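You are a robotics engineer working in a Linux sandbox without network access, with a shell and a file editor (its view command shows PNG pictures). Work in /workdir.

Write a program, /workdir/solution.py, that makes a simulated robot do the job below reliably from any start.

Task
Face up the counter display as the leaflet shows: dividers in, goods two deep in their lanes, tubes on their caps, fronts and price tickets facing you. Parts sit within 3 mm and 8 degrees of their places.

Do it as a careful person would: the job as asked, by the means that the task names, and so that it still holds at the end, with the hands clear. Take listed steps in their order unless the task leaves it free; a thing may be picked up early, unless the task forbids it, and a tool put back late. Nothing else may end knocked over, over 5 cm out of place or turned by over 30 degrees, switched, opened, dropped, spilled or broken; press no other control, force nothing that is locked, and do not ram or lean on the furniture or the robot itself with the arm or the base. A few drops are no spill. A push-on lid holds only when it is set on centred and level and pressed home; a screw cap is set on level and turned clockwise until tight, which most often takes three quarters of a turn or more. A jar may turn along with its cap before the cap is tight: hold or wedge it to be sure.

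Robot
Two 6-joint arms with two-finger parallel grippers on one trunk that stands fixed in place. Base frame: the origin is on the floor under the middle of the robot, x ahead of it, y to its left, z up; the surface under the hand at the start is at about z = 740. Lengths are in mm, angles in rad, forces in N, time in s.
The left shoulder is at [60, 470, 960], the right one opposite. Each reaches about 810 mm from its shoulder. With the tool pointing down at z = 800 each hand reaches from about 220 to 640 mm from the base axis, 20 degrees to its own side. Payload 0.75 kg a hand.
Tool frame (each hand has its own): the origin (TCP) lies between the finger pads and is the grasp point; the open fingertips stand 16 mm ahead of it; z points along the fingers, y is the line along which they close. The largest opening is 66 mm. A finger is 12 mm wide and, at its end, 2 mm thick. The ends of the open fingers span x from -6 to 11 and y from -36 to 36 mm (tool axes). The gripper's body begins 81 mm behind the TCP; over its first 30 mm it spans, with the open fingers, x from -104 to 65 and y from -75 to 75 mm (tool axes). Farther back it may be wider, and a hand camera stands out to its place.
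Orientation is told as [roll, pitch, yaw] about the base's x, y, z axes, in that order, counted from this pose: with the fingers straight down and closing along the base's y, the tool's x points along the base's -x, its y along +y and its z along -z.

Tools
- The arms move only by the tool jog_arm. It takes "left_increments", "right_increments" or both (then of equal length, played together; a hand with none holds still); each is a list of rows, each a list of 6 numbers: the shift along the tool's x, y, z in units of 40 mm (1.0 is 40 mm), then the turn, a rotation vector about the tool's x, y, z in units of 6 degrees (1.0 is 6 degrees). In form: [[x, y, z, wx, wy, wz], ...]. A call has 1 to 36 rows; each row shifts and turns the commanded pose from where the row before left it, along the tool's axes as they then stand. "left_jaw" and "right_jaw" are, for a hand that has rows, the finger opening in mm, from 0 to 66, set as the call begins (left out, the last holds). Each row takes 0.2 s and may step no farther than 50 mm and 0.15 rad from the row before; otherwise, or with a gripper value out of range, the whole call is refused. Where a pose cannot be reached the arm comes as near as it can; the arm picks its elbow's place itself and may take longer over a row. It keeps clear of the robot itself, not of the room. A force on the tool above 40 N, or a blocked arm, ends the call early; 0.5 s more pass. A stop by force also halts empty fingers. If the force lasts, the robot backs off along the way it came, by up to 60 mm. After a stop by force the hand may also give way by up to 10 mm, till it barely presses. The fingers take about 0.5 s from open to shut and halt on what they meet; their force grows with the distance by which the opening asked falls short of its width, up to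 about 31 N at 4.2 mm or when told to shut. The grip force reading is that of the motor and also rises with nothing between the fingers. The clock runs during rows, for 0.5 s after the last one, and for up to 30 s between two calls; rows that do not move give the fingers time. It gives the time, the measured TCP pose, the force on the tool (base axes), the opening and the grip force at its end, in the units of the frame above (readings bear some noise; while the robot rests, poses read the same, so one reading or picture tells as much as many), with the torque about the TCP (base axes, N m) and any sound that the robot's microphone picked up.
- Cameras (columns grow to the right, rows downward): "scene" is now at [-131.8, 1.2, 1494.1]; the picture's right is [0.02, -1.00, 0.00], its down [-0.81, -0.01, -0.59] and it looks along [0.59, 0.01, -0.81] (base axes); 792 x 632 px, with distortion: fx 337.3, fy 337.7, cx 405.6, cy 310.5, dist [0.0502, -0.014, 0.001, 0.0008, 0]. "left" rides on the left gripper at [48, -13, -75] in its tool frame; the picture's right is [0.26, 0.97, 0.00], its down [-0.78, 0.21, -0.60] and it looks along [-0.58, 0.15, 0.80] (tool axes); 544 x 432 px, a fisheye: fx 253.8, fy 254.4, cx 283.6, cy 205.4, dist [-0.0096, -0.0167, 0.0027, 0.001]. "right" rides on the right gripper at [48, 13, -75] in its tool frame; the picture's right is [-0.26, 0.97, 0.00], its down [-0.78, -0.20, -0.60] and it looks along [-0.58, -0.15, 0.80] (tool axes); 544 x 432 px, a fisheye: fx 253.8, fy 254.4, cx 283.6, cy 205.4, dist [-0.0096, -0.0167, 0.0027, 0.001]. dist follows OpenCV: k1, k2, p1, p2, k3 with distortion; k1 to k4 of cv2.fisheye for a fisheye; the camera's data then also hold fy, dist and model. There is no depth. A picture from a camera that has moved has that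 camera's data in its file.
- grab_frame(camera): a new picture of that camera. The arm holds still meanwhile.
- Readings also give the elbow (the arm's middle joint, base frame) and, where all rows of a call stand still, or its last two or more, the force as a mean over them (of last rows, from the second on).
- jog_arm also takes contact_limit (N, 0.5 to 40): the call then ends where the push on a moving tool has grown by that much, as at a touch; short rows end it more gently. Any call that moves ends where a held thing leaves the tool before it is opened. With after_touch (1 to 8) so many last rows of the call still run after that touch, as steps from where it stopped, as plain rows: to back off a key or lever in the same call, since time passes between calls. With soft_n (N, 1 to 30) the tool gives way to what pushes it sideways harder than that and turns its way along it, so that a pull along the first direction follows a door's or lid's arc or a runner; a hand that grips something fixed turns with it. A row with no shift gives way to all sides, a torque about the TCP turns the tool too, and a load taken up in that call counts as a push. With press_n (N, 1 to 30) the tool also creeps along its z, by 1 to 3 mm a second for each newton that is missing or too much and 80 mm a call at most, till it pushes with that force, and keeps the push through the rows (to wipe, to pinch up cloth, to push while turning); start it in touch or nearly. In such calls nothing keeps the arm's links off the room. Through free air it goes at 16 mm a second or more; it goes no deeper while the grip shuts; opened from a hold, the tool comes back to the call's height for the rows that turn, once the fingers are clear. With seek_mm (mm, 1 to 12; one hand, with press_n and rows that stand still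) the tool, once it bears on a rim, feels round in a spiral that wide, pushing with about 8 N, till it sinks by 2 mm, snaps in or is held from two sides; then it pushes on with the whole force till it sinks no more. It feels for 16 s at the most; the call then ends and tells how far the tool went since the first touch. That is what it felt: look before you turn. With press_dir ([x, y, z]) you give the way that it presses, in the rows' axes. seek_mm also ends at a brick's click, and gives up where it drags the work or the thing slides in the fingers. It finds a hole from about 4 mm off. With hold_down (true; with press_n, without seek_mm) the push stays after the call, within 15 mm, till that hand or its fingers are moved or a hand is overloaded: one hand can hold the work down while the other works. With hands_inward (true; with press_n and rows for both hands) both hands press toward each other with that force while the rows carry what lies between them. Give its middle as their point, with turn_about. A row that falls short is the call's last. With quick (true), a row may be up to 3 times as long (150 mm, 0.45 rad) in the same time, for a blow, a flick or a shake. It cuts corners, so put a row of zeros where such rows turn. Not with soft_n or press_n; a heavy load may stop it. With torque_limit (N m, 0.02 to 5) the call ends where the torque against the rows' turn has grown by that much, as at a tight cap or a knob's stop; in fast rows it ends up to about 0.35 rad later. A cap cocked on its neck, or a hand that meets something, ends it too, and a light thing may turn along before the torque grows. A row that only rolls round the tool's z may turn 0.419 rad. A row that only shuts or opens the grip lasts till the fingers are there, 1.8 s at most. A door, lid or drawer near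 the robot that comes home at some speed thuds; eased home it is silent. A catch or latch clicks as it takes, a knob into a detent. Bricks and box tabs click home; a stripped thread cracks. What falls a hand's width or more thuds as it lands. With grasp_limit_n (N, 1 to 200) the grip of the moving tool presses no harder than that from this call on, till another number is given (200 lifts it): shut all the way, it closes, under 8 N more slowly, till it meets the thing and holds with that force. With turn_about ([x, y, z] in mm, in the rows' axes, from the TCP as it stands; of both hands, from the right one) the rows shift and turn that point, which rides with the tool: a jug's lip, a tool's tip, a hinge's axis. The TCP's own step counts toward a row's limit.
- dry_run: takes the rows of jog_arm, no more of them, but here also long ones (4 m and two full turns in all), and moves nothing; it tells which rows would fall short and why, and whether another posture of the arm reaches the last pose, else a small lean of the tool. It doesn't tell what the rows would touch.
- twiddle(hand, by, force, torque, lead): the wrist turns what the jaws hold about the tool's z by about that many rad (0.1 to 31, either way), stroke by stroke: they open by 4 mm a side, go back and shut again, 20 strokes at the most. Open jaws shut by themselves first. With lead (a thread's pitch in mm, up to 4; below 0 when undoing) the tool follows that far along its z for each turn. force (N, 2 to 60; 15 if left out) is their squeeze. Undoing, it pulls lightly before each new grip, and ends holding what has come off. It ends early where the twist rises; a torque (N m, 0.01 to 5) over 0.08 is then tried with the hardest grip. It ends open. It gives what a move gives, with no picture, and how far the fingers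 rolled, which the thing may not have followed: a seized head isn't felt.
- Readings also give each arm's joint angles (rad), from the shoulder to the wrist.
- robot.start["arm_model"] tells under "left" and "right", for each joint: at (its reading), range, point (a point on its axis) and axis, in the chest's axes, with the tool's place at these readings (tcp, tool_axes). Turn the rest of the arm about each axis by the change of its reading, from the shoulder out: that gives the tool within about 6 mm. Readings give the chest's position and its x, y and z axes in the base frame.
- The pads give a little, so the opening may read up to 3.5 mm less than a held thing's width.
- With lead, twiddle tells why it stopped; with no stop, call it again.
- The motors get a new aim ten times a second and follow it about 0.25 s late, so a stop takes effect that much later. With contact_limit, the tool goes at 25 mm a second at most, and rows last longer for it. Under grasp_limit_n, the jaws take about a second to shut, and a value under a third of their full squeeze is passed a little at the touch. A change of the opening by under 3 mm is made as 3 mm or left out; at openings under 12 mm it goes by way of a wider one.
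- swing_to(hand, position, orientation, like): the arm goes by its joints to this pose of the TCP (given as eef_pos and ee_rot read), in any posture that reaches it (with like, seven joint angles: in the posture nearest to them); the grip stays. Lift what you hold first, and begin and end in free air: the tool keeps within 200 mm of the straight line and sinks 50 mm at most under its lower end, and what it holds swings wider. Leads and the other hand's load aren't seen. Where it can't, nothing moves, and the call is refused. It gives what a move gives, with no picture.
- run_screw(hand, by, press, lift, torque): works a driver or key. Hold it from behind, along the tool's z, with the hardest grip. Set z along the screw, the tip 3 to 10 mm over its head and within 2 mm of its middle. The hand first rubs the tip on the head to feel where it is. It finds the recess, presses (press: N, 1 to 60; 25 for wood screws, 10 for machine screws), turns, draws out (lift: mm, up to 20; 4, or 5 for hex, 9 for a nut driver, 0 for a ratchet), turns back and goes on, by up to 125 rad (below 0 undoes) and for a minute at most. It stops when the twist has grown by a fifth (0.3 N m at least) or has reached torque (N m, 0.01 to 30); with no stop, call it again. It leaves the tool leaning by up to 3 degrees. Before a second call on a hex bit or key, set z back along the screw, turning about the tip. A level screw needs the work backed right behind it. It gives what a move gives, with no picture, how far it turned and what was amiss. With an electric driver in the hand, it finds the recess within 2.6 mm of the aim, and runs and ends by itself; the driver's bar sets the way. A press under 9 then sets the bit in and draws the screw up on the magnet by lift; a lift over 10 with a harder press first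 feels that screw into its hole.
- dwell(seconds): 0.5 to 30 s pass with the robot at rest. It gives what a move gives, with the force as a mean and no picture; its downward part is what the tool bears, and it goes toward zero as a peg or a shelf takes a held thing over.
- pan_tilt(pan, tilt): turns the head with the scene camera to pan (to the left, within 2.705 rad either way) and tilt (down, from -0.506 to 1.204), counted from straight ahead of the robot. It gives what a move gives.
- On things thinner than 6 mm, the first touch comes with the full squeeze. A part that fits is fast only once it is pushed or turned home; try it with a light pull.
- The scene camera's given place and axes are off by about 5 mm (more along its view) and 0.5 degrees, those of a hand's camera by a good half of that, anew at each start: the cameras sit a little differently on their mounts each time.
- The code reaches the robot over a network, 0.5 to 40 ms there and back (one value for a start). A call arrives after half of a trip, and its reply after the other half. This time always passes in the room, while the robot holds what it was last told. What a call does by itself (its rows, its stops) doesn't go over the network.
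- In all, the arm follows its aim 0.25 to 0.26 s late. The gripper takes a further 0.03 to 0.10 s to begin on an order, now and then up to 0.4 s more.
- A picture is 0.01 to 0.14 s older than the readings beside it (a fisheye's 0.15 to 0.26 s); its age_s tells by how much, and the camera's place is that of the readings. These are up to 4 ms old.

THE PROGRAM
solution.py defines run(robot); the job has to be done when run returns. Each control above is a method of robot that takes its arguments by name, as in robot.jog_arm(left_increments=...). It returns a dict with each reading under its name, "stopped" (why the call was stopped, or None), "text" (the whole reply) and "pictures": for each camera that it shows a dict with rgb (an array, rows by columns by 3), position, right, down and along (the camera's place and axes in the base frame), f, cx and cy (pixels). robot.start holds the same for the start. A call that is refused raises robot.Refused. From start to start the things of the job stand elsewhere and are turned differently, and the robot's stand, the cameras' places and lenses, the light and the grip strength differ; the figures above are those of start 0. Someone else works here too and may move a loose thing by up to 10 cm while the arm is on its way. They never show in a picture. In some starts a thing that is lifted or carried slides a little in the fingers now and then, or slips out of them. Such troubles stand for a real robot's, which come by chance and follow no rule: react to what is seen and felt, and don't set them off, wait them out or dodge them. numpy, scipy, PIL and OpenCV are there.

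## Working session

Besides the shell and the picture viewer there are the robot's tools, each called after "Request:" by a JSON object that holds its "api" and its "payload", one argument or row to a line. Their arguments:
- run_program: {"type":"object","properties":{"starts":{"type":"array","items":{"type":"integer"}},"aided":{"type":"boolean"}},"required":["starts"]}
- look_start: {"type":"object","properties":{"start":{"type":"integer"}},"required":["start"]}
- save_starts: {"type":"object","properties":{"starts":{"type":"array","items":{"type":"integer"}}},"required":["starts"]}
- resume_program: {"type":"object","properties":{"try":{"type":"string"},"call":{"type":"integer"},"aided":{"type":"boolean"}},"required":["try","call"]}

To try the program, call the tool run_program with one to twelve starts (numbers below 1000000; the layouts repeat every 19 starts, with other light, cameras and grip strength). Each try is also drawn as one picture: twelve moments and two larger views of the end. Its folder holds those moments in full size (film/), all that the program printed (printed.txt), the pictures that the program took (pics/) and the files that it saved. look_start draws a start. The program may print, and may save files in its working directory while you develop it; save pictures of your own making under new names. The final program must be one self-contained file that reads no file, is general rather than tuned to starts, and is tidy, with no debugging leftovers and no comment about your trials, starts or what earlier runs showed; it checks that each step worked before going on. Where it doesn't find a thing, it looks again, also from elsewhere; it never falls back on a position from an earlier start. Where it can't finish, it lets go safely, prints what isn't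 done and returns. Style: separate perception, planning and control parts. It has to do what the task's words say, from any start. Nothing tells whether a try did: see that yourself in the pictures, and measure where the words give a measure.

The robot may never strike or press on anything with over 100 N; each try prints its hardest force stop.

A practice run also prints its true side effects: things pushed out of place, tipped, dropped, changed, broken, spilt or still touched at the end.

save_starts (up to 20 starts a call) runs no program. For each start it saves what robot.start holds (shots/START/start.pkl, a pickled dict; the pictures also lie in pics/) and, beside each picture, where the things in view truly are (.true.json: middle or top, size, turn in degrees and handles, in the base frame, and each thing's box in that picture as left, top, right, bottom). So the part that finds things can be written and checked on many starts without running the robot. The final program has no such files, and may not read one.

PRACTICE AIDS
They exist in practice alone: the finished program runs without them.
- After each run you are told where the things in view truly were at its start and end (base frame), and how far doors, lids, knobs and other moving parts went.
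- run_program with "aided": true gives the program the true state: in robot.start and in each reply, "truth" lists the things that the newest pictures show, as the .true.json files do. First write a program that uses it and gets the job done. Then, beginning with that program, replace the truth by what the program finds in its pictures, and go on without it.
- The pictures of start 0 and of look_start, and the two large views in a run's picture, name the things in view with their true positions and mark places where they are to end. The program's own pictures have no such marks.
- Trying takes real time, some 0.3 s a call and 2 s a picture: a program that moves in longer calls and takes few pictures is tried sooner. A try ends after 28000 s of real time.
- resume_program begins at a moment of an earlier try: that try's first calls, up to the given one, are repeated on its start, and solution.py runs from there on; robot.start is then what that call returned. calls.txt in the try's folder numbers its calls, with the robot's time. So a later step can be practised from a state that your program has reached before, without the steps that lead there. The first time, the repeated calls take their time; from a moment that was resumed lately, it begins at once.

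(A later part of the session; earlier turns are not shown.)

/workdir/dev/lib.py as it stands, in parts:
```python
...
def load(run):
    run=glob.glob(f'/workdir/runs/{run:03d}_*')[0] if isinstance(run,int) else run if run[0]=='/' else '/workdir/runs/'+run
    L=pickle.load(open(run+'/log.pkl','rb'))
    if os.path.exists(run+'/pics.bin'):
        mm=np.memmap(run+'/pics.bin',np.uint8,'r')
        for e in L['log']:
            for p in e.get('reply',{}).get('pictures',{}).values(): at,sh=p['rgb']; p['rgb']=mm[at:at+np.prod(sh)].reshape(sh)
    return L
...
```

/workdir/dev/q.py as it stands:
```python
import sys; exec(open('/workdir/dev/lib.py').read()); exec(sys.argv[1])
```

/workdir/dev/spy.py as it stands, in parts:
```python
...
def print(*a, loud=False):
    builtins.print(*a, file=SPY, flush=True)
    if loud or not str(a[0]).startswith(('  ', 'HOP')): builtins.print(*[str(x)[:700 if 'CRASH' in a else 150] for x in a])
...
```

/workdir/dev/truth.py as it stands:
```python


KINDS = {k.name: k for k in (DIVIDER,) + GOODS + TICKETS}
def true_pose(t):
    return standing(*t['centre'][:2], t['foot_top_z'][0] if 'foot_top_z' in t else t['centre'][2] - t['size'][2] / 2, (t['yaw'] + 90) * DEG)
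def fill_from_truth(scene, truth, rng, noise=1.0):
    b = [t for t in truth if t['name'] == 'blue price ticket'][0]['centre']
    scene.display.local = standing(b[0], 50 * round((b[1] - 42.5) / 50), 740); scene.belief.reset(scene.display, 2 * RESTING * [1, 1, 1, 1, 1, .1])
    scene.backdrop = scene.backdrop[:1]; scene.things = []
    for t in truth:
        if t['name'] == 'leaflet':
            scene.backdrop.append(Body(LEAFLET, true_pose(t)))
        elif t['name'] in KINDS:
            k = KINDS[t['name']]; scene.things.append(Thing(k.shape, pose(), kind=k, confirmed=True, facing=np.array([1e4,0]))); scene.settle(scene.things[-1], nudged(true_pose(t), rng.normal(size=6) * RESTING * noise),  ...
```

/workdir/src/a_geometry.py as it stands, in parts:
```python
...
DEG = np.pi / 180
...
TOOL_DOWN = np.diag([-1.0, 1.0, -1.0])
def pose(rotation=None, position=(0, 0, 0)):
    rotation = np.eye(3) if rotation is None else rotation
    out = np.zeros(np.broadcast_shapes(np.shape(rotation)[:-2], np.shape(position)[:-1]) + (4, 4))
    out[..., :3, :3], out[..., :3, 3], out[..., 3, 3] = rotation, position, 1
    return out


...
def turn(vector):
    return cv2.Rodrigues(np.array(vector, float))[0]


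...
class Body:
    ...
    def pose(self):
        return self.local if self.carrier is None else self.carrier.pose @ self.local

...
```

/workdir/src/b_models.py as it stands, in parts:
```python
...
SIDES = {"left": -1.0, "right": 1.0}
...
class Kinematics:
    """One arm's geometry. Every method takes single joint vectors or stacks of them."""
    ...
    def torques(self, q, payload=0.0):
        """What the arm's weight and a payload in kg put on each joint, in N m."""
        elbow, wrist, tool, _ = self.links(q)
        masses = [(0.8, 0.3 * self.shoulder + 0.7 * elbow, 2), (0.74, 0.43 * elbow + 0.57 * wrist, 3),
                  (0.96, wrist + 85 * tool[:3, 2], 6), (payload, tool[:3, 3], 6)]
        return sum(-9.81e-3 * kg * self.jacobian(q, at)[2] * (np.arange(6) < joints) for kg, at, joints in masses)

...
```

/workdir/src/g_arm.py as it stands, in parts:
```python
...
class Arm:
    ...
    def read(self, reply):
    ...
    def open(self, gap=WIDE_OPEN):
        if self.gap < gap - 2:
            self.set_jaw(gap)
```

```bash
cd /workdir && for s in 31 33 34 38; do echo "=== $s"; grep -n -B7 -A7 "TROUBLE" runs/022_start$s/spy.txt | cut -c1-175 | grep -v "^[0-9]*-Trying"; done | head -120
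```

```text
=== 31
539-  #1102 l d 0.6/0.1 [D81 *opt98] err -0.6 0.2 -0.3 yaw 0.0 tilt 18/18.3 at 81.5 121.5 34.0 in hand 0.1 -0.1 -0.7|0.1 0.2 -0.0 1.0s
540-  #1105 r d 0.3/0.0 [D69 *opt69 nt36] err 0.4 0.4 0.2 yaw -0.0 tilt 18/18.4 at 82.6 121.6 28.5 in hand 0.2 -0.1 -0.6|0.1 0.2 -0.0 1.3s
541-  #1106 l d 0.3/0.0 [D86 *opt88] err 0.6 -0.0 -0.4 yaw -0.0 tilt 18/18.3 at 82.7 121.1 27.9 in hand 0.6 -0.0 0.1|0.1 0.3 -0.0 0.8s
542-  #1109 r d 0.4/0.1 [D71 *opt75] err 0.0 -0.8 -0.2 yaw -0.0 tilt 0/0.6 at 81.9 119.9 17.8 0.8s
543-  #1110 l d 0.3/0.0 [D90 *opt95] err 0.1 -0.7 -0.1 yaw 0.0 tilt 0/0.5 at 81.9 120.1 17.9 0.6s
544-  #1112 r d 0.4/0.1 [D81 *opt91] err 0.1 -0.7 -0.1 yaw -0.0 tilt 0/0.5 at 82.0 120.1 17.9 0.8s
545-  #1113 l d 0.1/0.0 [D91 *opt100] err 0.2 -0.7 -0.1 yaw -0.0 tilt 0/0.5 at 82.0 120.2 17.9 0.9s
546:  TROUBLE #1117 the right arm did not get there
548-  #1124 r d 0.6/0.1 [D76 ld44]  1.7s
549-  #1126 r d 0.5/0.1 [D68 nt43 gsb49 wt25]  3.0s
550-  CHECK step 4 True
551-    groove 1 believed -0.1 -1.3 -1.0 0/2 true 0.0 0.0 -0.5 0/0
552-    groove 2 believed 0.2 1.6 -0.2 0/1 true 0.0 0.0 -0.5 0/0
553-    groove 3 believed -0.2 1.1 -0.8 -1/2 true 0.0 0.0 -0.5 0/0
=== 33
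284-  #562 l d 0.2/0.0 [D87 *wt83] err -2.1 -0.0 0.0 yaw -5.7 tilt 0/0.0 at -70.8 -194.6 0.0 0.8s
285-  #564 r d 0.2/0.0 [D83 *wt57] err -2.2 -0.1 0.0 yaw -5.7 tilt 0/0.0 at -70.9 -194.6 0.0 0.6s
286-  #565 l d 0.1/0.0 [D85 *wt82] err -2.0 -0.1 0.0 yaw -5.6 tilt 0/0.0 at -70.7 -194.6 0.0 0.7s
287-HOP #565 t=1292 white tube         [290. -93.] -> front of lane 3  ( 137  -40    0) l h171 tilt 25 az  90 lift 30 tw 0 lean 0 cost 7.7
288-  #570 s d 0.0/0.0 [D97 *wt82]  0.3s
289-  #571 l d 1.1/0.1 [D83 gsb49 *wt34] err -2.1 -0.0 0.0 yaw -5.6 tilt 0/0.0 at -70.7 -194.6 0.0 3.4s
290-  #573 l d 0.0/0.0 [D87] err -2.1 -0.0 0.0 yaw -5.6 tilt 0/0.0 at -70.8 -194.6 0.0 [wt LOST] 2.8s
291:  TROUBLE #574 the white tube has moved
293-  #576 s d 0.0/0.0 [D92]  [wt found] 1.9s
294-  #579 r d 0.3/0.1 [D85]  1.7s
295-  #581 r d 0.4/0.0 [D74]  1.2s
296-HOP #581 t=1338 white tube         [291. -93.] -> front of lane 3  ( 137  -40    0) l h171 tilt 25 az  90 lift 30 tw 0 lean 0 cost 11.7
297-  #584 s d 0.0/0.0 [D97 *wt87]  0.3s
298-  #585 l d 0.1/0.0 [D84 gsb46 *wt47] err -1.2 -0.2 -0.0 yaw -2.4 tilt 0/0.0 at -69.9 -194.7 -0.0 1.0s
=== 34
202-  #395 r d 0.6/0.1 [D79 *gsb67] err 0.5 -0.7 0.2 yaw -0.4 tilt 0/0.0 at -5.6 -397.8 -0.3 1.2s
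203-  #397 r d 0.4/0.0 [D81 *gsb61] err 0.4 -0.7 0.2 yaw -0.5 tilt 0/0.1 at -5.7 -397.8 -0.3 2.8s
204-  holds: gap 48.6 (width 50.0) grip 26.1
205-  watcher far 351 az -28 elev 29 across 0.50
206-  #405 r d 0.2/0.1 [*gsb85] err -0.4 -2.6 -1.5 yaw -0.3 tilt 0/0.2 at 16.7 -414.5 81.0 in hand -1.2 -0.3 2.8|0.0 0.1 -0.1 0.2s
207-  #406 l d 1.1/0.2 [D79 *gsb91] err 1.2 -2.0 0.0 yaw -0.2 tilt 0/0.5 at 18.7 -413.8 82.5 in hand -1.3 -0.2 2.3|-0.0 0.1 -0.1 0.9s
208-STOPPED 407 jog_arm stopped in row 6 (right hand): the held thing left the tool; the commanded pose is now the measured one
209:  TROUBLE #409 the right arm was stopped: stopped in row 6 (right hand): the held thing left the tool; the commanded pose is now the measured one
211-  #417 r d 1.6/0.4 [D88]  2.1s
212-HOP #417 t=941 green serum box    [ 377. -314.] -> front of lane 4  ( 137 -120    0) r h116 tilt 62 az   0 lift 30 tw 0 lean 0 cost 6.8
213-  #420 s d 0.0/0.0 [D92 *gsb99]  0.4s
214-  #421 r d 0.8/0.2 [D88 *gsb94] err -0.5 -1.0 0.1 yaw -0.4 tilt 0/0.0 at 15.4 -413.0 -0.4 0.9s
215-  #423 r d 0.2/0.1 [D81 *gsb90] err -0.4 -1.1 0.1 yaw -0.4 tilt 0/0.0 at 15.5 -413.0 -0.4 0.3s
216-  holds: gap 48.6 (width 50.0) grip 26.2
--
338-  #700 l d 0.9/0.1 [] err 0.3 1.1 -0.5 yaw -0.4 tilt 2/0.8 at 96.8 -268.8 13.5 in hand -1.8 -0.1 0.6|0.2 4.9 0.2 0.3s
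339-  #701 r d 0.1/0.0 [D75 *ot92] err 0.9 0.4 -0.6 yaw -0.4 tilt 2/1.3 at 98.1 -270.3 13.4 in hand -2.0 -0.0 0.7|0.2 5.5 0.1 0.8s
340-  touch: pressure 6.9 -> 13.4 in 1, height 2.7 off -3.1 -2.9
341-  #706 l d 0.5/0.1 [D78 *ot67] err -0.3 -0.4 -0.0 yaw -0.6 tilt 0/0.1 at 94.4 -270.1 -0.0 0.5s
342-  #707 r d 0.4/0.1 [D77 *ot96] err 0.1 -0.3 -0.1 yaw -0.5 tilt 0/0.1 at 94.8 -270.0 -0.1 1.2s
343-  #709 l d 0.1/0.0 [D80 *ot73] err 0.1 -0.3 -0.1 yaw -0.5 tilt 0/0.1 at 94.8 -270.0 -0.1 0.5s
344-  #710 r d 0.2/0.0 [D73 *ot96] err 0.1 -0.2 -0.1 yaw -0.5 tilt 0/0.1 at 94.8 -270.0 -0.1 0.6s
345:  TROUBLE #711 the left arm was stopped: stopped in row 7 (left hand): the arm was blocked; the commanded pose is now the measured one
347-HOP #711 t=1594 orange tube        [ 455. -170.] -> front of lane 1  ( 137  120    0) l h182 tilt 74 az  90 lift 30 tw 0 lean 0 cost 4.0
348-  #715 s d 0.0/0.0 [D79 *ot90]  0.2s
349-  #716 l d 0.5/0.1 [D84 *ot70] err 0.1 -0.3 -0.1 yaw -0.5 tilt 0/0.1 at 94.8 -270.0 -0.1 0.4s
350-  #718 l d 0.1/0.0 [D100 *ot71] err 0.0 -0.3 -0.1 yaw -0.5 tilt 0/0.1 at 94.7 -270.0 -0.1 0.3s
351-  holds: gap 4.2 (width 6.0) grip 26.2
352-  watcher far 243 az 5 elev 19 across 0.94
--
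392-  #804 r d 0.5/0.1 [D93 *wpt81] err 0.6 0.2 -0.7 yaw -0.1 tilt 18/18.5 at 81.8 -40.7 34.6 in hand 0.6 0.1 0.4|0.1 0.3 0.2 2.1s
393-  #807 l d 0.2/0.1 [D82 *wpt52 nt50] err -0.1 0.2 -0.7 yaw 0.1 tilt 18/18.1 at 83.0 -40.9 25.6 in hand 0.5 0.0 0.4|0.2 0.3 0.2 1.1s
394-  #808 r d 0.3/0.0 [D93 *wpt81] err -0.1 -0.0 -0.6 yaw 0.1 tilt 18/18.1 at 83.0 -41.1 25.7 in hand 0.4 0.0 0.3|0.2 0.1 0.2 1.2s
395-  #811 l d 0.1/0.1 [D87 *wpt77] err -1.1 -0.2 0.1 yaw 0.0 tilt 0/0.5 at 81.6 -40.1 18.1 1.4s
396-  #812 r d 0.3/0.0 [D95 *wpt85] err -1.1 -0.4 0.1 yaw -0.0 tilt 0/0.5 at 81.6 -40.3 18.1 1.3s
397-  #814 l d 0.2/0.0 [D92 *wpt83] err -0.1 -0.4 0.1 yaw -0.0 tilt 0/0.3 at 81.7 -40.3 18.1 1.1s
398-  #815 r d 0.2/0.0 [D92 *wpt91] err -0.1 -0.4 0.1 yaw -0.1 tilt 0/0.3 at 81.7 -40.4 18.1 1.0s
399:  TROUBLE #819 the left arm did not get there
401-HOP #819 t=1862 blue price ticket  [358. 142.] -> slot 2           (  82   40    0) l h 56 tilt  0 az  90 lift 30 tw 0 lean 18 cost 20.1
402-  #824 s d 0.0/0.0 [D91]  0.2s
403-  #825 l d 0.2/0.2 [D82 *bpt45] err 0.0 0.7 -0.1 yaw -0.0 tilt 0/0.2 at -0.1 42.7 3.9 0.6s
404-  #827 l d 0.2/0.0 [D86 *bpt41 gpt43] err 0.1 0.7 -0.1 yaw -0.0 tilt 0/0.3 at -0.1 42.7 3.9 0.5s
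405-  holds: gap 3.9 (width 5.0) grip 26.1
406-  watcher far 284 az 30 elev 23 across 0.64
=== 38
106-  #210 r d 0.2/0.0 [D84 *nt84] err -0.2 -0.0 -0.2 yaw -1.5 tilt 0/0.2 at 193.1 40.0 29.8 1.9s
107-  #211 l d 0.1/0.0 [D80 *nt82] err -0.3 -0.1 -0.2 yaw -1.4 tilt 0/0.2 at 193.0 39.9 29.8 1.2s
108-  PLACED believed -0.7 -0.1 -0.2 -1/0 true -0.3 0.0 0.0 0/0
109-HOP #211 t=505 orange tube        [470. 240.] -> back of lane 1   ( 194  120    0) l h 92 tilt 62 az 105 lift 30 tw 0 lean 0 cost 5.9
110-  #216 s d 0.0/0.0 [D94]  2.0s
111-  #217 l d 0.0/0.1 [D81 *ot62] err 0.7 -0.2 -0.3 yaw -0.6 tilt 0/0.0 at 57.7 288.9 -0.3 1.9s
112-  #219 l d 0.6/0.1 [D89 *ot50] err 28.5 16.7 -0.4 yaw 2.2 tilt 0/0.0 at 85.5 305.8 -0.4 [ot JUMP 33] 5.6s
113:  TROUBLE #220 the orange tube has moved
115-  #222 l d 0.7/0.0 [D84]  [ot JUMP 33] 13.7s
116-  #225 l d 0.4/0.1 [D81 nt37]  2.3s
117-HOP #225 t=550 orange tube        [470. 240.] -> back of lane 1   ( 194  120    0) l h 92 tilt 62 az 105 lift 30 tw 0 lean 0 cost 6.1
118-  #229 s d 0.0/0.0 [D94]  0.9s
119-  #230 l d 0.8/0.2 [D79 *ot61] err 0.5 -0.3 -0.4 yaw 0.0 tilt 0/0.0 at 57.6 288.8 -0.4 1.0s
120-  #232 l d 0.4/0.1 [D91 *ot51] err 0.6 -0.5 -0.4 yaw -0.1 tilt 0/0.0 at 57.6 288.6 -0.4 2.5s
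```

```bash
cd /workdir && python dev/q.py "
calls('022_start31',1111,1119); L=load('022_start31')
for c in range(1114,1118): print(c,L['log'][c-1]['reply']['text'][:330].replace('\n',' | '), L['log'][c-1]['reply'].get('right_joint angles'))
calls('022_start34',813,820); L=load('022_start34')
for c in range(816,820): print(c,L['log'][c-1]['reply']['text'][:330].replace('\n',' | '), L['log'][c-1]['reply'].get('left_joint angles'))
calls('022_start34',676,700)
"; sed -n 322,340p runs/022_start34/spy.txt | cut -c1-180
```

```text
1111 jog_a r 11  pos  401.0   32.8  855.9 rot  -35.8   -1.1   90.6 F   -0.7   -3.5   -0.8 gap 15.8 0.0  
1112 pic
1113 pic
1114 jog_a r 11  pos  396.2   31.8  858.7 rot  -35.5   -1.2   90.2 F    4.5    8.7   -1.9 gap 15.8 0.0  
1115 swing r 0  pos  396.9   33.0  859.7 rot  -35.9   -1.4   90.4 F    1.7    4.6   -0.3 gap 15.8 0.1  
1116 jog_a r 4 20.0 pos  396.9   33.1  859.8 rot  -35.9   -1.4   90.5 F   -0.2   -1.7   -0.8 gap 19.8 0.0  
1117 jog_a r 17  pos  396.3   33.2  860.4 rot  -35.7   -1.3   90.5 F   -0.9   -2.5   -2.4 gap 19.8 0.0  
1118 jog_a l 18  pos  305.3  385.5  914.5 rot   16.4  -62.8   32.2 F    0.4   -0.1    1.1 gap 65.5 0.1  
1119 jog_a l 17  pos  302.7  424.3  942.7 rot   -1.5  -17.1   86.1 F    1.2   -1.7   -0.6 gap 65.5 0.1  
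1114 t: 2423.4 | left_eef_pos: [264.9, 74.9, 879.5] | left_ee_rot: [-0.047, -0.71, -0.387] | left_force: [0.8, -0.1, -0.8] | left_moment: [0.02, -0.02, -0.02] | left_finger_gap: 65.5 | left_grasp_force: 0.1 | left_joint angles: [1.314, 0.244, 0.0, 2.084, -1.089, 0.59, 1.78] | left_elbow: [93.0, 344.1, 1237.0] | right_eef_pos: [396.2, 31.8, 858.7] | righ [1.155, 0.827, 0.0, 1.075, -0.651, 1.044, -0.133]
1115 t: 2424.1 | left_eef_pos: [264.9, 74.9, 879.5] | left_ee_rot: [-0.047, -0.71, -0.387] | left_force: [-0.6, 0.6, -0.7] | left_moment: [-0.01, -0.02, 0.02] | left_finger_gap: 65.5 | left_grasp_force: 0.1 | left_joint angles: [1.314, 0.244, 0.0, 2.084, -1.089, 0.59, 1.78] | left_elbow: [93.0, 344.1, 1237.0] | right_eef_pos: [396.9, 33.0, 859.7] | righ [1.155, 0.827, 0.0, 1.077, -0.66, 1.037, -0.127]
1116 t: 2425.7 | left_eef_pos: [264.9, 74.9, 879.5] | left_ee_rot: [-0.047, -0.71, -0.387] | left_force: [-0.8, -0.2, 0.0] | left_mean force: [0.05, 0.03, -0.07] | left_moment: [-0.02, -0.01, 0.03] | left_finger_gap: 65.5 | left_grasp_force: 0.0 | left_joint angles: [1.314, 0.244, 0.0, 2.084, -1.089, 0.59, 1.78] | left_elbow: [93.0, 344.1, 1237.0] | rig [1.155, 0.827, 0.0, 1.077, -0.66, 1.037, -0.129]
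1117 t: 2426.4 | left_eef_pos: [264.9, 74.9, 879.5] | left_ee_rot: [-0.047, -0.71, -0.387] | left_force: [1.0, 0.2, -0.1] | left_moment: [0.02, 0.03, 0.02] | left_finger_gap: 65.5 | left_grasp_force: 0.2 | left_joint angles: [1.314, 0.244, 0.0, 2.084, -1.089, 0.59, 1.78] | left_elbow: [93.0, 344.1, 1237.0] | right_eef_pos: [396.3, 33.2, 860.4] | right_e [1.155, 0.827, 0.0, 1.073, -0.654, 1.042, -0.134]
813 jog_a l 11  pos  406.1   48.5  859.4 rot   34.2   -0.5  -92.5 F    1.6   -3.8   -1.2 gap 15.9 0.1  
814 pic
815 pic
816 jog_a l 11  pos  390.3   48.4  880.8 rot   34.0   -0.4  -92.5 F    2.1   -4.4   -2.8 gap 15.9 0.1  
817 swing l 0  pos  390.1   48.6  880.7 rot   33.9   -0.4  -92.4 F   -0.1    0.0   -0.3 gap 15.9 0.0  
818 jog_a l 4 20.0 pos  390.3   48.4  882.1 rot   34.0   -0.4  -92.3 F   -1.7    3.4   -1.3 gap 19.8 0.1  
819 jog_a l 17  pos  390.4   48.2  882.3 rot   34.0   -0.4  -92.3 F   -1.5    2.9   -0.6 gap 19.8 0.2  
820 jog_a r 19  pos  258.6 -348.4  900.4 rot  -10.3  -16.5  -43.7 F    2.5    4.8   -1.4 gap 65.7 0.2  
816 t: 1858.9 | left_eef_pos: [390.3, 48.4, 880.8] | left_ee_rot: [0.593, -0.007, -1.614] | left_force: [2.1, -4.4, -2.8] | left_moment: [-0.1, -0.06, -0.07] | left_finger_gap: 15.9 | left_grasp_force: 0.1 | left_joint angles: [1.086, 0.538, 0.0, 1.522, -0.677, 0.873, -0.134] | left_elbow: [155.1, 288.9, 1187.1] | left hand out of reach, approached a [1.086, 0.538, 0.0, 1.522, -0.677, 0.873, -0.134]
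817 t: 1859.7 | left_eef_pos: [390.1, 48.6, 880.7] | left_ee_rot: [0.591, -0.007, -1.613] | left_force: [-0.1, 0.0, -0.3] | left_moment: [0.1, -0.01, 0.01] | left_finger_gap: 15.9 | left_grasp_force: 0.0 | left_joint angles: [1.086, 0.538, 0.0, 1.522, -0.675, 0.874, -0.136] | left_elbow: [155.1, 288.9, 1187.1] | right_eef_pos: [271.8, 0.8, 881.3] | rig [1.086, 0.538, 0.0, 1.522, -0.675, 0.874, -0.136]
818 t: 1861.2 | left_eef_pos: [390.3, 48.4, 882.1] | left_ee_rot: [0.593, -0.007, -1.611] | left_force: [-1.7, 3.4, -1.3] | left_mean force: [-1.39, 3.12, -1.36] | left_moment: [-0.09, -0.04, -0.12] | left_finger_gap: 19.8 | left_grasp_force: 0.1 | left_joint angles: [1.087, 0.538, 0.0, 1.517, -0.675, 0.88, -0.136] | left_elbow: [155.1, 288.9, 1187.1 [1.087, 0.538, 0.0, 1.517, -0.675, 0.88, -0.136]
819 t: 1862.0 | left_eef_pos: [390.4, 48.2, 882.3] | left_ee_rot: [0.593, -0.007, -1.611] | left_force: [-1.5, 2.9, -0.6] | left_moment: [-0.07, -0.03, -0.12] | left_finger_gap: 19.8 | left_grasp_force: 0.2 | left_joint angles: [1.087, 0.538, 0.0, 1.517, -0.675, 0.881, -0.136] | left_elbow: [155.1, 288.9, 1187.1] | left hand out of reach, approached  [1.087, 0.538, 0.0, 1.517, -0.675, 0.881, -0.136]
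676 jog_a l 36  pos  380.1 -142.4  981.3 rot  -77.2   28.7   53.0 F   -2.1    6.2    1.4 gap 27.6 0.1  
677 jog_a l 17  pos  366.9 -122.4  948.7 rot   -6.4   75.1  144.9 F    1.0   -3.5    0.1 gap 27.6 0.1  
678 pic
679 pic
680 jog_a l 12  pos  411.4 -144.1  932.7 rot   -7.3   74.5  144.4 F   -0.3    1.6   -0.7 gap 27.6 0.0  
681 pic
682 jog_a l 5  pos  413.2 -147.1  936.7 rot   -9.2   75.6  142.5 F    2.1   -3.2   -0.2 gap 27.6 0.0  
683 jog_a l 10  pos  442.7 -161.8  923.0 rot   -7.7   74.7  143.8 F   -1.3    3.1    0.5 gap 27.6 0.0  
684 jog_a l 4 0.0 pos  442.7 -161.8  923.2 rot   -7.1   74.8  144.5 F   -0.9    3.0   -0.9 gap 6.3 25.8  
685 jog_a l 16  pos  398.8 -139.0  926.4 rot  -13.5   72.3  138.3 F    2.5   -8.9   -8.0 gap 6.3 26.3  
686 jog_a l 17  pos  417.2 -149.4  929.2 rot   -9.5   69.4  122.7 F   -3.7    5.3   -0.5 gap 6.3 25.7 stopped in row 7 (left hand): the arm was blocked; the commanded pose is now the measured one 
687 swing l 0  pos  416.3 -150.7  929.6 rot   -9.5   69.5  123.1 F   -1.0    2.8   -2.3 gap 6.3 26.3  
688 jog_a l 10  pos  398.1 -141.2  972.8 rot   -4.4   75.5  146.9 F    1.3   -5.1   -2.7 gap 6.3 26.3  
689 jog_a r 28  pos  432.0 -369.3  906.6 rot  -34.4  -29.0   69.5 F   -0.4    1.8    3.3 gap 65.7 0.0  
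690 swing r 0  pos  431.9 -369.4  906.4 rot  -34.3  -29.1   69.4 F    1.0   -1.0   -1.2 gap 65.7 0.1  
691 jog_a r 12  pos  372.2 -277.7  869.6 rot  -35.8  -33.4   93.9 F    1.7   -0.7   -1.2 gap 65.7 0.1  
692 pic
693 pic
694 jog_a r 28  pos  249.2 -598.7 1128.8 rot   -2.0  -17.6  -32.0 F    1.5    0.1    0.2 gap 65.7 0.1  
695 jog_a l 8  pos  401.7 -141.6  975.5 rot   -3.5   69.9  147.7 F    2.3   -6.6   -1.6 gap 6.3 26.2  
696 jog_a r 36  pos  383.2 -268.0  872.4 rot  -78.4   50.2  149.7 F    1.2   -0.9   -1.3 gap 65.7 0.0  
697 pic
698 pic
699 jog_a l 15  pos  442.2 -162.9  936.7 rot   -4.3   69.6  147.2 F    2.9   -6.8   -3.7 gap 6.3 26.2  
700 pic
  #667 r d 0.2/0.1 [D90 *ot63] err -0.6 -1.3 -0.0 yaw 0.1 tilt 0/0.1 at 98.1 -265.0 -0.0 0.6s
  #668 l d 0.2/0.0 [D82 *ot94] err -0.5 -1.2 -0.0 yaw -0.1 tilt 0/0.1 at 98.2 -265.0 -0.0 0.2s
  #670 r d 0.2/0.0 [D83 *ot69] err -0.5 -1.3 -0.0 yaw -0.1 tilt 0/0.1 at 98.2 -265.0 -0.0 1.1s
  #671 l d 0.1/0.0 [D81 *ot93] err -0.4 -1.2 -0.0 yaw -0.2 tilt 0/0.1 at 98.2 -265.0 -0.0 0.3s
HOP #671 t=1497 orange tube        [ 458. -165.] -> front of lane 1  ( 137  120    0) l h182 tilt 74 az  90 lift 30 tw 0 lean 0 cost 3.7
  #678 s d 0.0/0.0 [D79 *ot86]  0.4s
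  #679 l d 0.4/0.1 [D83 *ot66] err -0.4 -1.1 -0.0 yaw -0.2 tilt 0/0.1 at 98.3 -264.9 -0.0 2.0s
  #681 l d 0.1/0.0 [D94 *ot61] err -0.4 -1.0 -0.0 yaw -0.3 tilt 0/0.1 at 98.2 -264.8 -0.0 0.9s
  holds: gap 6.3 (width 6.0) grip 26.3
STOPPED 686 jog_arm stopped in row 7 (left hand): the arm was blocked; the commanded pose is now the measured one
  watcher far 230 az 54 elev 13 across 0.97
  #692 l d 0.6/0.1 [] err -5.8 4.0 0.9 yaw -1.3 tilt 6/0.9 at 53.9 -246.1 48.9 in hand -0.4 0.0 0.6|0.2 -0.2 0.4 0.5s
  #693 r d 0.2/0.1 [D76 *ot88] err 0.9 0.3 0.6 yaw -1.1 tilt 6/5.9 at 68.3 -254.1 49.1 in hand -1.7 -0.1 0.6|0.3 5.1 0.4 [ot JUMP 8] 0.7s
  watcher far 215 az 65 elev 19 across 0.95
  #697 l d 0.1/0.1 [D100] err 1.0 1.1 0.2 yaw -0.4 tilt 2/0.9 at 56.7 -247.0 51.2 in hand -1.6 -0.1 0.5|0.3 5.1 0.4 0.6s
  #698 r d 1.0/0.2 [D80 *ot89] err -0.3 1.1 -0.0 yaw -0.4 tilt 2/0.9 at 56.0 -247.1 51.0 in hand -1.8 -0.1 0.6|0.2 4.9 0.2 0.5s
  #700 l d 0.9/0.1 [] err 0.3 1.1 -0.5 yaw -0.4 tilt 2/0.8 at 96.8 -268.8 13.5 in hand -1.8 -0.1 0.6|0.2 4.9 0.2 0.3s
  #701 r d 0.1/0.0 [D75 *ot92] err 0.9 0.4 -0.6 yaw -0.4 tilt 2/1.3 at 98.1 -270.3 13.4 in hand -2.0 -0.0 0.7|0.2 5.5 0.1 0.8s
  touch: pressure 6.9 -> 13.4 in 1, height 2.7 off -3.1 -2.9
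```

```bash
cd /workdir && python dev/q.py "
L=load('022_start34'); K=Kinematics('left')
for c in range(682,690):
    r=L['log'][c-1]['reply']; print(c,r['t'],r['left_joint angles'],r['left_moment'],[x for x in r['text'].split('\n') if ':' not in x[:25] or 'stop' in x][:3], r['right_eef_pos'])
q=np.delete(L['log'][683]['reply']['left_joint angles'],2); T=K.tool(q)
for c in (685,686):
  for row in L['log'][c-1]['kw']['left_increments']:
    row=np.array(row); T=T@pose(turn(row[3:]*6*DEG),row[:3]*40); o=K.solve(T); q=o[np.argmin(np.abs(o-q).max(1))]; print(c,q,T[:3,3])
for run,c,h in (('022_start31',1114,1),('022_start34',816,0)):
    L=load(run); sc=scene_at(L,c); r=L['log'][c-1]['reply']; q=[np.delete(r[s+'_joint angles'],2) for s in SIDES]
    print(Mover(MODELS[h],[MODELS[1-h].body(q[1-h]),Body(hand_shape(66),MODELS[1-h].tool(q[1-h]))],16).clearance(q[h],100), [x for x in r['text'].split('\n') if 'reach' in x])
"
```

```text
682 1531.3 [1.237, 0.93, 0.0, 1.002, 1.539, -0.721, 1.796] [-0.01, 0.06, -0.12] ["left joints allow a turn about the tool's z of: [4.712, -1.222]"] [254.4, -599.2, 1130.4]
683 1533.8 [1.196, 1.066, 0.0, 0.766, 1.669, -0.679, 1.625] [-0.02, 0.05, 0.01] ["left joints allow a turn about the tool's z of: [4.538, -1.396]"] [254.4, -599.2, 1130.4]
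684 1535.3 [1.196, 1.066, 0.0, 0.766, 1.669, -0.679, 1.628] [0.03, -0.04, 0.01] ["left joints allow a turn about the tool's z of: [4.538, -1.396]"] [254.4, -599.2, 1130.4]
685 1539.1 [1.257, 0.894, 0.0, 1.077, 1.58, -0.733, 1.765] [0.04, -0.02, 0.05] ["left joints allow a turn about the tool's z of: [4.712, -1.222]"] [254.4, -599.2, 1130.5]
686 1542.6 [1.126, 0.82, 0.0, 1.169, 1.403, -0.288, 1.791] [0.01, 0.03, 0.02] ["left joints allow a turn about the tool's z of: [4.887, -1.222]", 'stops so far: 1', 'stopped in row 7 (left hand): the arm was blocked; the commanded pose is now the measured one'] [254.4, -599.1, 1130.5]
687 1543.5 [1.131, 0.824, 0.0, 1.162, 1.415, -0.297, 1.782] [-0.02, -0.07, 0.13] ['stops so far: 1'] [254.3, -599.2, 1130.4]
688 1546.0 [1.257, 0.827, 0.0, 1.07, 1.585, -0.73, 1.763] [-0.01, 0.12, -0.15] ["left joints allow a turn about the tool's z of: [4.712, -1.222]", 'stops so far: 1'] [254.3, -599.2, 1130.3]
689 1550.7 [1.257, 0.827, 0.0, 1.073, 1.585, -0.73, 1.763] [0.04, 0.08, -0.07] ["right hand out of reach, approached as far as the arm can: row 19 (row 19: the arm can't take that pose from this posture; short by 14.0 mm and 0.07 rad)", "right joints allow a turn about the tool's z of: [5.411, -3.491]", 'stops so far: 1'] [432.0, -369.3, 906.6]
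685 [ 1.2   1.04  0.76  1.67 -0.68  1.62] [ 443.81 -162.93  944.99]
685 [ 1.2   1.02  0.76  1.69 -0.68  1.61] [ 443.59 -162.87  955.47]
685 [ 1.2   1.01  0.75  1.7  -0.68  1.59] [ 443.42 -162.7   964.71]
685 [ 1.2   1.    0.75  1.72 -0.69  1.57] [ 443.29 -162.46  973.18]
685 [ 1.2   0.99  0.74  1.74 -0.69  1.54] [ 443.17 -162.18  981.19]
685 [ 1.21  0.96  0.82  1.7  -0.69  1.59] [ 434.9  -158.5   974.91]
685 [ 1.21  0.93  0.87  1.67 -0.69  1.63] [ 428.95 -155.23  976.97]
685 [ 1.22  0.9   0.92  1.65 -0.7   1.66] [ 422.99 -151.96  978.92]
685 [ 1.23  0.87  0.96  1.63 -0.71  1.7 ] [ 417.04 -148.66  980.64]
685 [ 1.24  0.85  1.01  1.61 -0.71  1.72] [ 411.09 -145.36  982.24]
685 [ 1.25  0.82  1.05  1.59 -0.72  1.75] [ 405.14 -142.05  983.81]
685 [ 1.25  0.8   1.09  1.58 -0.73  1.77] [ 399.2  -138.73  985.36]
685 [ 1.25  0.8   1.09  1.58 -0.73  1.77] [ 399.2  -138.73  985.36]
685 [ 1.25  0.83  1.08  1.58 -0.72  1.77] [ 401.05 -139.92  972.43]
685 [ 1.25  0.83  1.08  1.58 -0.72  1.77] [ 401.05 -139.92  972.43]
685 [ 1.25  0.83  1.08  1.58 -0.72  1.77] [ 401.05 -139.92  972.43]
686 [ 1.25  0.8   1.09  1.58 -0.72  1.77] [ 402.07 -137.96  985.17]
686 [ 1.23  0.82  1.1   1.54 -0.64  1.78] [ 405.99 -143.33  964.55]
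686 [ 1.2   0.8   1.12  1.5  -0.54  1.79] [ 410.74 -146.95  971.66]
686 [ 1.16  0.76  1.14  1.45 -0.42  1.79] [ 415.06 -149.14  986.77]
686 [ 1.12  0.72  1.17  1.39 -0.29  1.8 ] [ 417.7  -148.72 1004.29]
686 [ 1.08  0.66  1.2   1.31 -0.13  1.83] [ 417.71 -144.47 1021.36]
686 [ 1.04  0.62  1.23  1.22 -0.07  1.87] [ 427.12 -131.51 1037.57]
686 [1.04 0.62 1.23 1.39 0.07 1.7 ] [ 403.55 -143.06 1030.68]
686 [1.03 0.61 1.23 1.38 0.07 1.7 ] [ 406.87 -139.85 1033.57]
686 [0.99 0.57 1.26 1.27 0.16 1.76] [ 410.56 -125.24 1046.73]
686 [0.96 0.53 1.28 1.21 0.28 1.78] [ 405.45 -113.31 1054.12]
686 [0.93 0.49 1.3  1.17 0.38 1.79] [ 400.48 -101.77 1059.01]
686 [0.91 0.47 1.32 1.14 0.46 1.79] [ 395.7   -90.55 1062.43]
686 [0.91 0.47 1.32 1.14 0.46 1.79] [ 395.7   -90.55 1062.43]
686 [0.91 0.49 1.31 1.14 0.46 1.79] [ 396.85  -94.33 1053.07]
686 [0.91 0.49 1.31 1.14 0.46 1.79] [ 396.85  -94.33 1053.07]
686 [0.91 0.49 1.31 1.14 0.46 1.79] [ 396.85  -94.33 1053.07]
[-20.88] ['right hand out of reach, approached as far as the arm can: row 3 (row 3: the arm would meet the other arm; short by 7.0 mm and 0.0 rad)']
[-17.16] ['left hand out of reach, approached as far as the arm can: row 5 (row 5: the arm would meet the other arm; short by 3.0 mm and 0.0 rad)']
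```

```bash
cd /workdir && cat > dev/an26.py <<'EOF'
import sys; exec(open('/workdir/dev/lib.py').read())
for run in sys.argv[1:]:
    if not os.path.exists(run+'/log.pkl'): continue
    L=load(os.path.abspath(run)); cmd={h:None for h in SIDES}; K={h:Kinematics(h) for h in SIDES}; jaw={h:66 for h in SIDES}; top=0
    for i,e in enumerate(L['log'],1):
        r=e.get('reply'); kw=e['kw']
        if not r or e['name'] not in('jog_arm','swing_to'): continue
        if e['name']=='swing_to': cmd[kw['hand']]=pose(Rotation.from_euler('xyz',kw['orientation']).as_matrix()@TOOL_DOWN,kw['position']); continue
        h=[h for h in SIDES if h+'_increments' in kw][0]; jaw[h]=kw.get(h+'_jaw',jaw[h])
        if cmd[h] is None: continue
        for row in kw[h+'_increments']: row=np.array(row); cmd[h]=cmd[h]@pose(turn(row[3:]*6*DEG),row[:3]*40)
        d=np.array(r[h+'_eef_pos'])-cmd[h][:3,3]; q=np.delete(r[h+'_joint angles'],2); tq=K[h].torques(q,0.1*(jaw[h]==0))[1]
        if 'out of reach' in r['text']: cmd[h]=None; continue
        if d[2]<-32 and not np.any(kw[h+'_increments'][-1]): print(run[-11:],i,h[0],'jaw',jaw[h],'d',d,'F',r[h+'_force'],'q',q,'tq %.1f'%tq,r['stopped'] or '')
        top=max(top,abs(tq))
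    print(run[-11:],'max torque %.1f'%top)
EOF
python dev/an26.py runs/020* runs/021* runs/022* 2>&1 | cut -c1-200 | head -60
```

```text
/020_start1 198 r jaw 0.0 d [ -3.01  -0.66 -32.28] F [2.0, 3.3, -2.0] q [ 0.85  0.76  1.16 -1.09  0.34 -1.92] tq 10.7 
/020_start1 202 r jaw 0.0 d [ -2.2   -3.98 -36.25] F [1.6, 1.2, -2.7] q [ 0.83  1.05  0.84 -1.    0.34 -2.02] tq 11.7 
/020_start1 205 r jaw 0.0 d [ -2.42  -4.97 -34.29] F [1.8, 3.3, -4.3] q [ 0.83  1.06  0.84 -1.03  0.33 -1.99] tq 11.7 
/020_start1 214 r jaw 0.0 d [ -2.99  -4.15 -36.43] F [2.9, 4.0, -4.4] q [ 0.83  1.06  0.83 -1.05  0.33 -1.96] tq 11.7 
/020_start1 215 r jaw 0.0 d [ -2.82  -4.11 -38.5 ] F [2.3, 4.1, -5.2] q [ 0.83  1.06  0.84 -1.06  0.33 -1.96] tq 11.7 
/020_start1 216 r jaw 0.0 d [ -3.77  -2.97 -38.34] F [2.2, 2.6, -4.3] q [ 0.83  1.06  0.84 -1.03  0.32 -1.99] tq 11.7 
/020_start1 217 r jaw 0.0 d [ -4.13  -3.89 -39.14] F [0.6, 0.8, -3.7] q [ 0.83  1.06  0.84 -1.03  0.33 -2.  ] tq 11.7 
/020_start1 218 r jaw 0.0 d [ -3.17  -3.97 -37.45] F [2.6, 3.2, -4.2] q [ 0.83  1.06  0.84 -1.07  0.32 -1.97] tq 11.7 
/020_start1 219 r jaw 0.0 d [ -3.74  -3.7  -38.18] F [-1.4, -1.7, -3.8] q [ 0.83  1.06  0.84 -1.03  0.33 -1.99] tq 11.7 
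/020_start1 220 r jaw 0.0 d [ -3.6   -3.52 -37.69] F [1.0, -0.3, -3.6] q [ 0.83  1.06  0.84 -1.04  0.33 -1.99] tq 11.7 
/020_start1 223 r jaw 0.0 d [ -3.42  -3.49 -33.43] F [3.2, 4.8, -3.7] q [ 0.83  1.06  0.84 -1.06  0.33 -1.97] tq 11.7 
/020_start1 623 l jaw 0.0 d [ -2.11   2.52 -32.12] F [2.9, -4.4, -3.0] q [ 0.9   0.93  1.03 -0.93  0.41 -2.08] tq 11.2 
/020_start1 624 l jaw 0.0 d [ -3.17   3.09 -33.59] F [-0.6, 0.7, -3.4] q [ 0.9   0.93  1.03 -0.9   0.42 -2.09] tq 11.2 
/020_start1 625 l jaw 0.0 d [ -2.59   2.58 -33.42] F [0.4, -1.3, -3.0] q [ 0.9   0.93  1.03 -0.92  0.41 -2.09] tq 11.2 
/020_start1 695 l jaw 0.0 d [  0.05  -0.55 -32.28] F [8.2, -4.7, -2.1] q [ 0.49  0.82  0.96 -2.08 -1.04 -1.52] tq 10.7 
/020_start1 696 l jaw 0.0 d [  0.35  -0.3  -32.98] F [3.0, -2.0, -3.6] q [ 0.49  0.81  0.96 -2.08 -1.04 -1.52] tq 10.7 
/020_start1 697 l jaw 0.0 d [  0.4   -0.15 -33.03] F [-3.0, 1.9, -4.2] q [ 0.49  0.81  0.96 -2.08 -1.04 -1.52] tq 10.7 
/020_start1 702 l jaw 0.0 d [ -0.04  -0.5  -32.18] F [7.6, -3.5, -2.5] q [ 0.49  0.81  0.96 -2.08 -1.04 -1.52] tq 10.7 
/020_start1 921 l jaw 0.0 d [ -1.09  -2.27 -32.24] F [2.0, -1.1, -3.6] q [0.5  0.8  0.98 1.04 1.05 1.62] tq 10.6 
/020_start1 1028 l jaw 0.0 d [ -0.31  -1.81 -32.13] F [-3.9, 1.6, -2.9] q [0.5  0.8  0.95 1.   1.07 1.67] tq 10.6 
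/020_start1 max torque 11.7
/020_start3 max torque 11.2
/020_start4 167 l jaw 0.0 d [ -6.03   3.42 -32.09] F [1.5, -2.4, -1.6] q [ 0.88  1.05  0.71  2.67 -1.04  0.98] tq 11.4 
/020_start4 622 l jaw 0.0 d [ -0.65   1.09 -32.28] F [0.5, -6.6, -2.1] q [ 1.42  0.77  1.03  2.03 -0.82  1.38] tq 10.7 
/020_start4 max torque 11.6
/020_start5 467 r jaw 0.0 d [  2.67  28.81 -38.95] F [-0.4, -1.1, 0.7] q [ 0.93  0.85  1.14 -1.81 -0.53 -1.53] tq 10.8 stopped in row 8 (right hand): the held thing left the tool; the commanded pose i
/020_start5 765 l jaw 0.0 d [ -1.66  -2.22 -32.07] F [6.9, -3.3, -3.1] q [0.54 1.   0.88 1.72 1.02 1.26] tq 11.3 
/020_start5 771 l jaw 0.0 d [ -1.72  -2.11 -32.51] F [-2.5, 1.4, -3.2] q [0.54 1.01 0.89 1.74 1.02 1.24] tq 11.3 
/020_start5 772 l jaw 0.0 d [ -1.42  -2.25 -32.91] F [6.0, -3.7, -3.6] q [0.54 1.01 0.89 1.74 1.02 1.23] tq 11.3 
/020_start5 773 l jaw 0.0 d [ -1.34  -2.25 -32.58] F [-1.0, -0.2, -4.4] q [0.54 1.01 0.89 1.74 1.02 1.24] tq 11.3 
/020_start5 774 l jaw 0.0 d [ -1.87  -2.15 -32.98] F [0.2, -0.6, -3.0] q [0.54 1.01 0.89 1.73 1.02 1.24] tq 11.3 
/020_start5 775 l jaw 0.0 d [ -1.45  -2.16 -32.18] F [6.1, -3.1, -3.0] q [0.54 1.01 0.89 1.75 1.02 1.23] tq 11.3 
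/020_start5 776 l jaw 0.0 d [ -1.81  -2.25 -32.4 ] F [0.3, 0.1, -2.4] q [0.54 1.01 0.89 1.74 1.02 1.24] tq 11.3 
/020_start5 max torque 11.7
/020_start6 230 r jaw 0.0 d [ -5.17  -4.38 -32.03] F [-3.6, -3.5, -2.6] q [ 0.83  0.96  0.94  2.09 -0.75  1.51] tq 11.2 
/020_start6 508 r jaw 0.0 d [ -2.86  -3.06 -32.1 ] F [2.2, 7.0, -1.1] q [ 1.31  0.79  1.06 -0.85  0.67 -1.93] tq 10.7 
/020_start6 max torque 11.5
021_start26 max torque 10.0
021_start27 195 l jaw 0.0 d [ -1.78   7.15 -32.42] F [-2.2, 4.5, -2.5] q [ 0.87  1.    0.99  1.69 -0.61  1.78] tq 11.3 
021_start27 207 l jaw 0.0 d [ -3.42   4.54 -33.73] F [1.8, -2.3, -3.5] q [ 0.88  1.03  0.97  1.64 -0.61  1.84] tq 11.4 
021_start27 208 l jaw 0.0 d [ -3.68   4.81 -34.96] F [-0.9, 0.6, -2.8] q [ 0.88  1.03  0.97  1.65 -0.61  1.82] tq 11.4 
021_start27 211 l jaw 0.0 d [ -3.12   4.18 -33.05] F [0.5, 1.0, -2.0] q [ 0.88  1.03  0.96  1.65 -0.61  1.82] tq 11.4 
021_start27 212 l jaw 0.0 d [ -3.44   4.31 -32.22] F [3.5, -3.4, -3.8] q [ 0.88  1.03  0.96  1.64 -0.61  1.83] tq 11.4 
021_start27 478 l jaw 0.0 d [ -1.81   4.02 -32.37] F [-1.1, -0.7, -2.6] q [0.49 0.84 1.37 1.93 0.5  1.02] tq 10.4 
021_start27 479 l jaw 0.0 d [ -1.46   4.38 -34.64] F [-0.1, 0.9, -4.2] q [0.49 0.84 1.37 1.92 0.5  1.02] tq 10.4 
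021_start27 480 l jaw 0.0 d [ -0.68   4.36 -33.43] F [4.1, -1.3, -4.3] q [0.49 0.83 1.37 1.92 0.5  1.02] tq 10.4 
021_start27 481 l jaw 0.0 d [ -1.74   4.5  -34.47] F [0.6, -0.5, -3.5] q [0.49 0.83 1.37 1.9  0.5  1.05] tq 10.4 
021_start27 482 l jaw 0.0 d [ -0.47   3.81 -32.4 ] F [3.9, -2.5, -4.2] q [0.49 0.83 1.37 1.94 0.5  1.02] tq 10.4 
021_start27 483 l jaw 0.0 d [ -1.06   4.34 -32.86] F [3.5, -2.6, -3.4] q [0.49 0.83 1.38 1.92 0.5  1.03] tq 10.4 
021_start27 532 r jaw 0.0 d [ -0.55  -3.14 -32.3 ] F [-3.3, -6.3, -1.4] q [ 0.93  1.03  0.81  2.33 -0.45  0.88] tq 11.7 
021_start27 535 r jaw 0.0 d [ -3.08  -2.7  -33.95] F [1.7, 4.1, -3.2] q [ 0.94  1.04  0.82  2.28 -0.44  0.93] tq 11.7 
021_start27 716 l jaw 0.0 d [  0.22   6.24 -32.51] F [3.2, -5.0, -4.5] q [ 0.96  1.05  0.86  2.04 -0.46  1.37] tq 11.6 
021_start27 759 r jaw 0.0 d [ -3.92  -4.75 -33.73] F [0.8, 0.8, -3.6] q [ 1.    0.99  1.04  1.8  -0.84  1.72] tq 11.0 
021_start27 760 r jaw 0.0 d [ -4.41  -5.6  -36.64] F [4.0, 7.1, -2.3] q [ 1.    0.99  1.04  1.78 -0.84  1.73] tq 11.0 
021_start27 761 r jaw 0.0 d [ -4.84  -5.88 -39.31] F [0.9, 0.6, -3.2] q [ 1.    0.99  1.04  1.79 -0.84  1.73] tq 11.0 
021_start27 762 r jaw 0.0 d [ -4.34  -5.61 -36.62] F [-0.7, -0.4, -4.7] q [ 1.    0.99  1.04  1.78 -0.84  1.74] tq 11.0 
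021_start27 763 r jaw 0.0 d [ -2.95  -6.11 -34.48] F [-0.2, -1.6, -3.1] q [ 0.99  0.99  1.04  1.79 -0.84  1.74] tq 11.0 
021_start27 764 r jaw 0.0 d [ -3.13  -6.   -33.37] F [-1.9, -3.6, -3.2] q [ 0.99  0.99  1.04  1.8  -0.84  1.72] tq 11.0 
021_start27 771 r jaw 0.0 d [ -2.81  -4.27 -32.16] F [2.4, 2.7, -3.6] q [ 1.    1.    1.03  1.79 -0.84  1.72] tq 11.0 
021_start27 max torque 11.7
```

```bash
cd /workdir && sed -i 's/d\[2\]<-32/d[2]<-42/; /max torque/d' dev/an26.py; python dev/an26.py runs/018* runs/019* runs/020* runs/021* runs/022* 2>&1 | cut -c1-160 | head -30; python dev/q.py "
L=load('022_start34')
for c in (684,685,686,688): print(c,L['log'][c-1]['reply']['left_elbow'])
print([ (t['name'],t['centre'],t['tilt']) for t in truth_at(L,693) if 'price' not in t['name']])
v,B,al=replay(L,678); im=v.rgb[:,:,::-1].astype(np.uint8)
cv2.imwrite('/workdir/v/a.png',im)
"; ls runs/022_start34/film
```

```text
022_start34 685 l jaw 0.0 d [ -0.36   3.13 -73.81] F [2.5, -8.9, -8.0] q [ 1.26  0.89  1.08  1.58 -0.73  1.76] tq 11.0 
022_start34 686 l jaw 0.0 d [  23.64  -55.64 -149.92] F [-3.7, 5.3, -0.5] q [ 1.13  0.82  1.17  1.4  -0.29  1.79] tq 10.9 stopped in row 7 (left hand): the arm 
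022_start34 725 l jaw 0.0 d [  0.06   0.31 -73.24] F [4.7, -12.1, -9.1] q [ 1.27  0.92  1.01 -1.52  0.71 -1.44] tq 11.1 
684 [167.1, 199.0, 1053.1]
685 [144.0, 212.0, 1101.9]
686 [172.0, 235.0, 1121.0]
688 [141.2, 222.1, 1119.0]
[('lane divider', [525.0, 100.0, 787.0], 0), ('lane divider', [526.0, 180.0, 787.0], 0), ('lane divider', [525.0, 20.0, 787.0], 0), ('orange tube', [551.0, 220.0, 865.0], 0), ('orange tube', [417.0, -150.0, 883.0], 6), ('navy tube', [493.0, 139.0, 870.0], 0), ('navy tube', [552.0, 140.0, 870.0], 0), ('white tube', [549.0, 59.0, 855.0], 0), ('white tube', [495.0, 59.0, 855.0], 0), ('green serum box', [495.0, -20.0, 837.0], 0), ('green serum box', [551.0, -19.0, 837.0], 0)]
00_0s.png
01_82s.png
02_166s.png
03_325s.png
04_597s.png
05_765s.png
06_1057s.png
07_1297s.png
08_1525s.png
09_1703s.png
10_1957s.png
11_2171s.png
```

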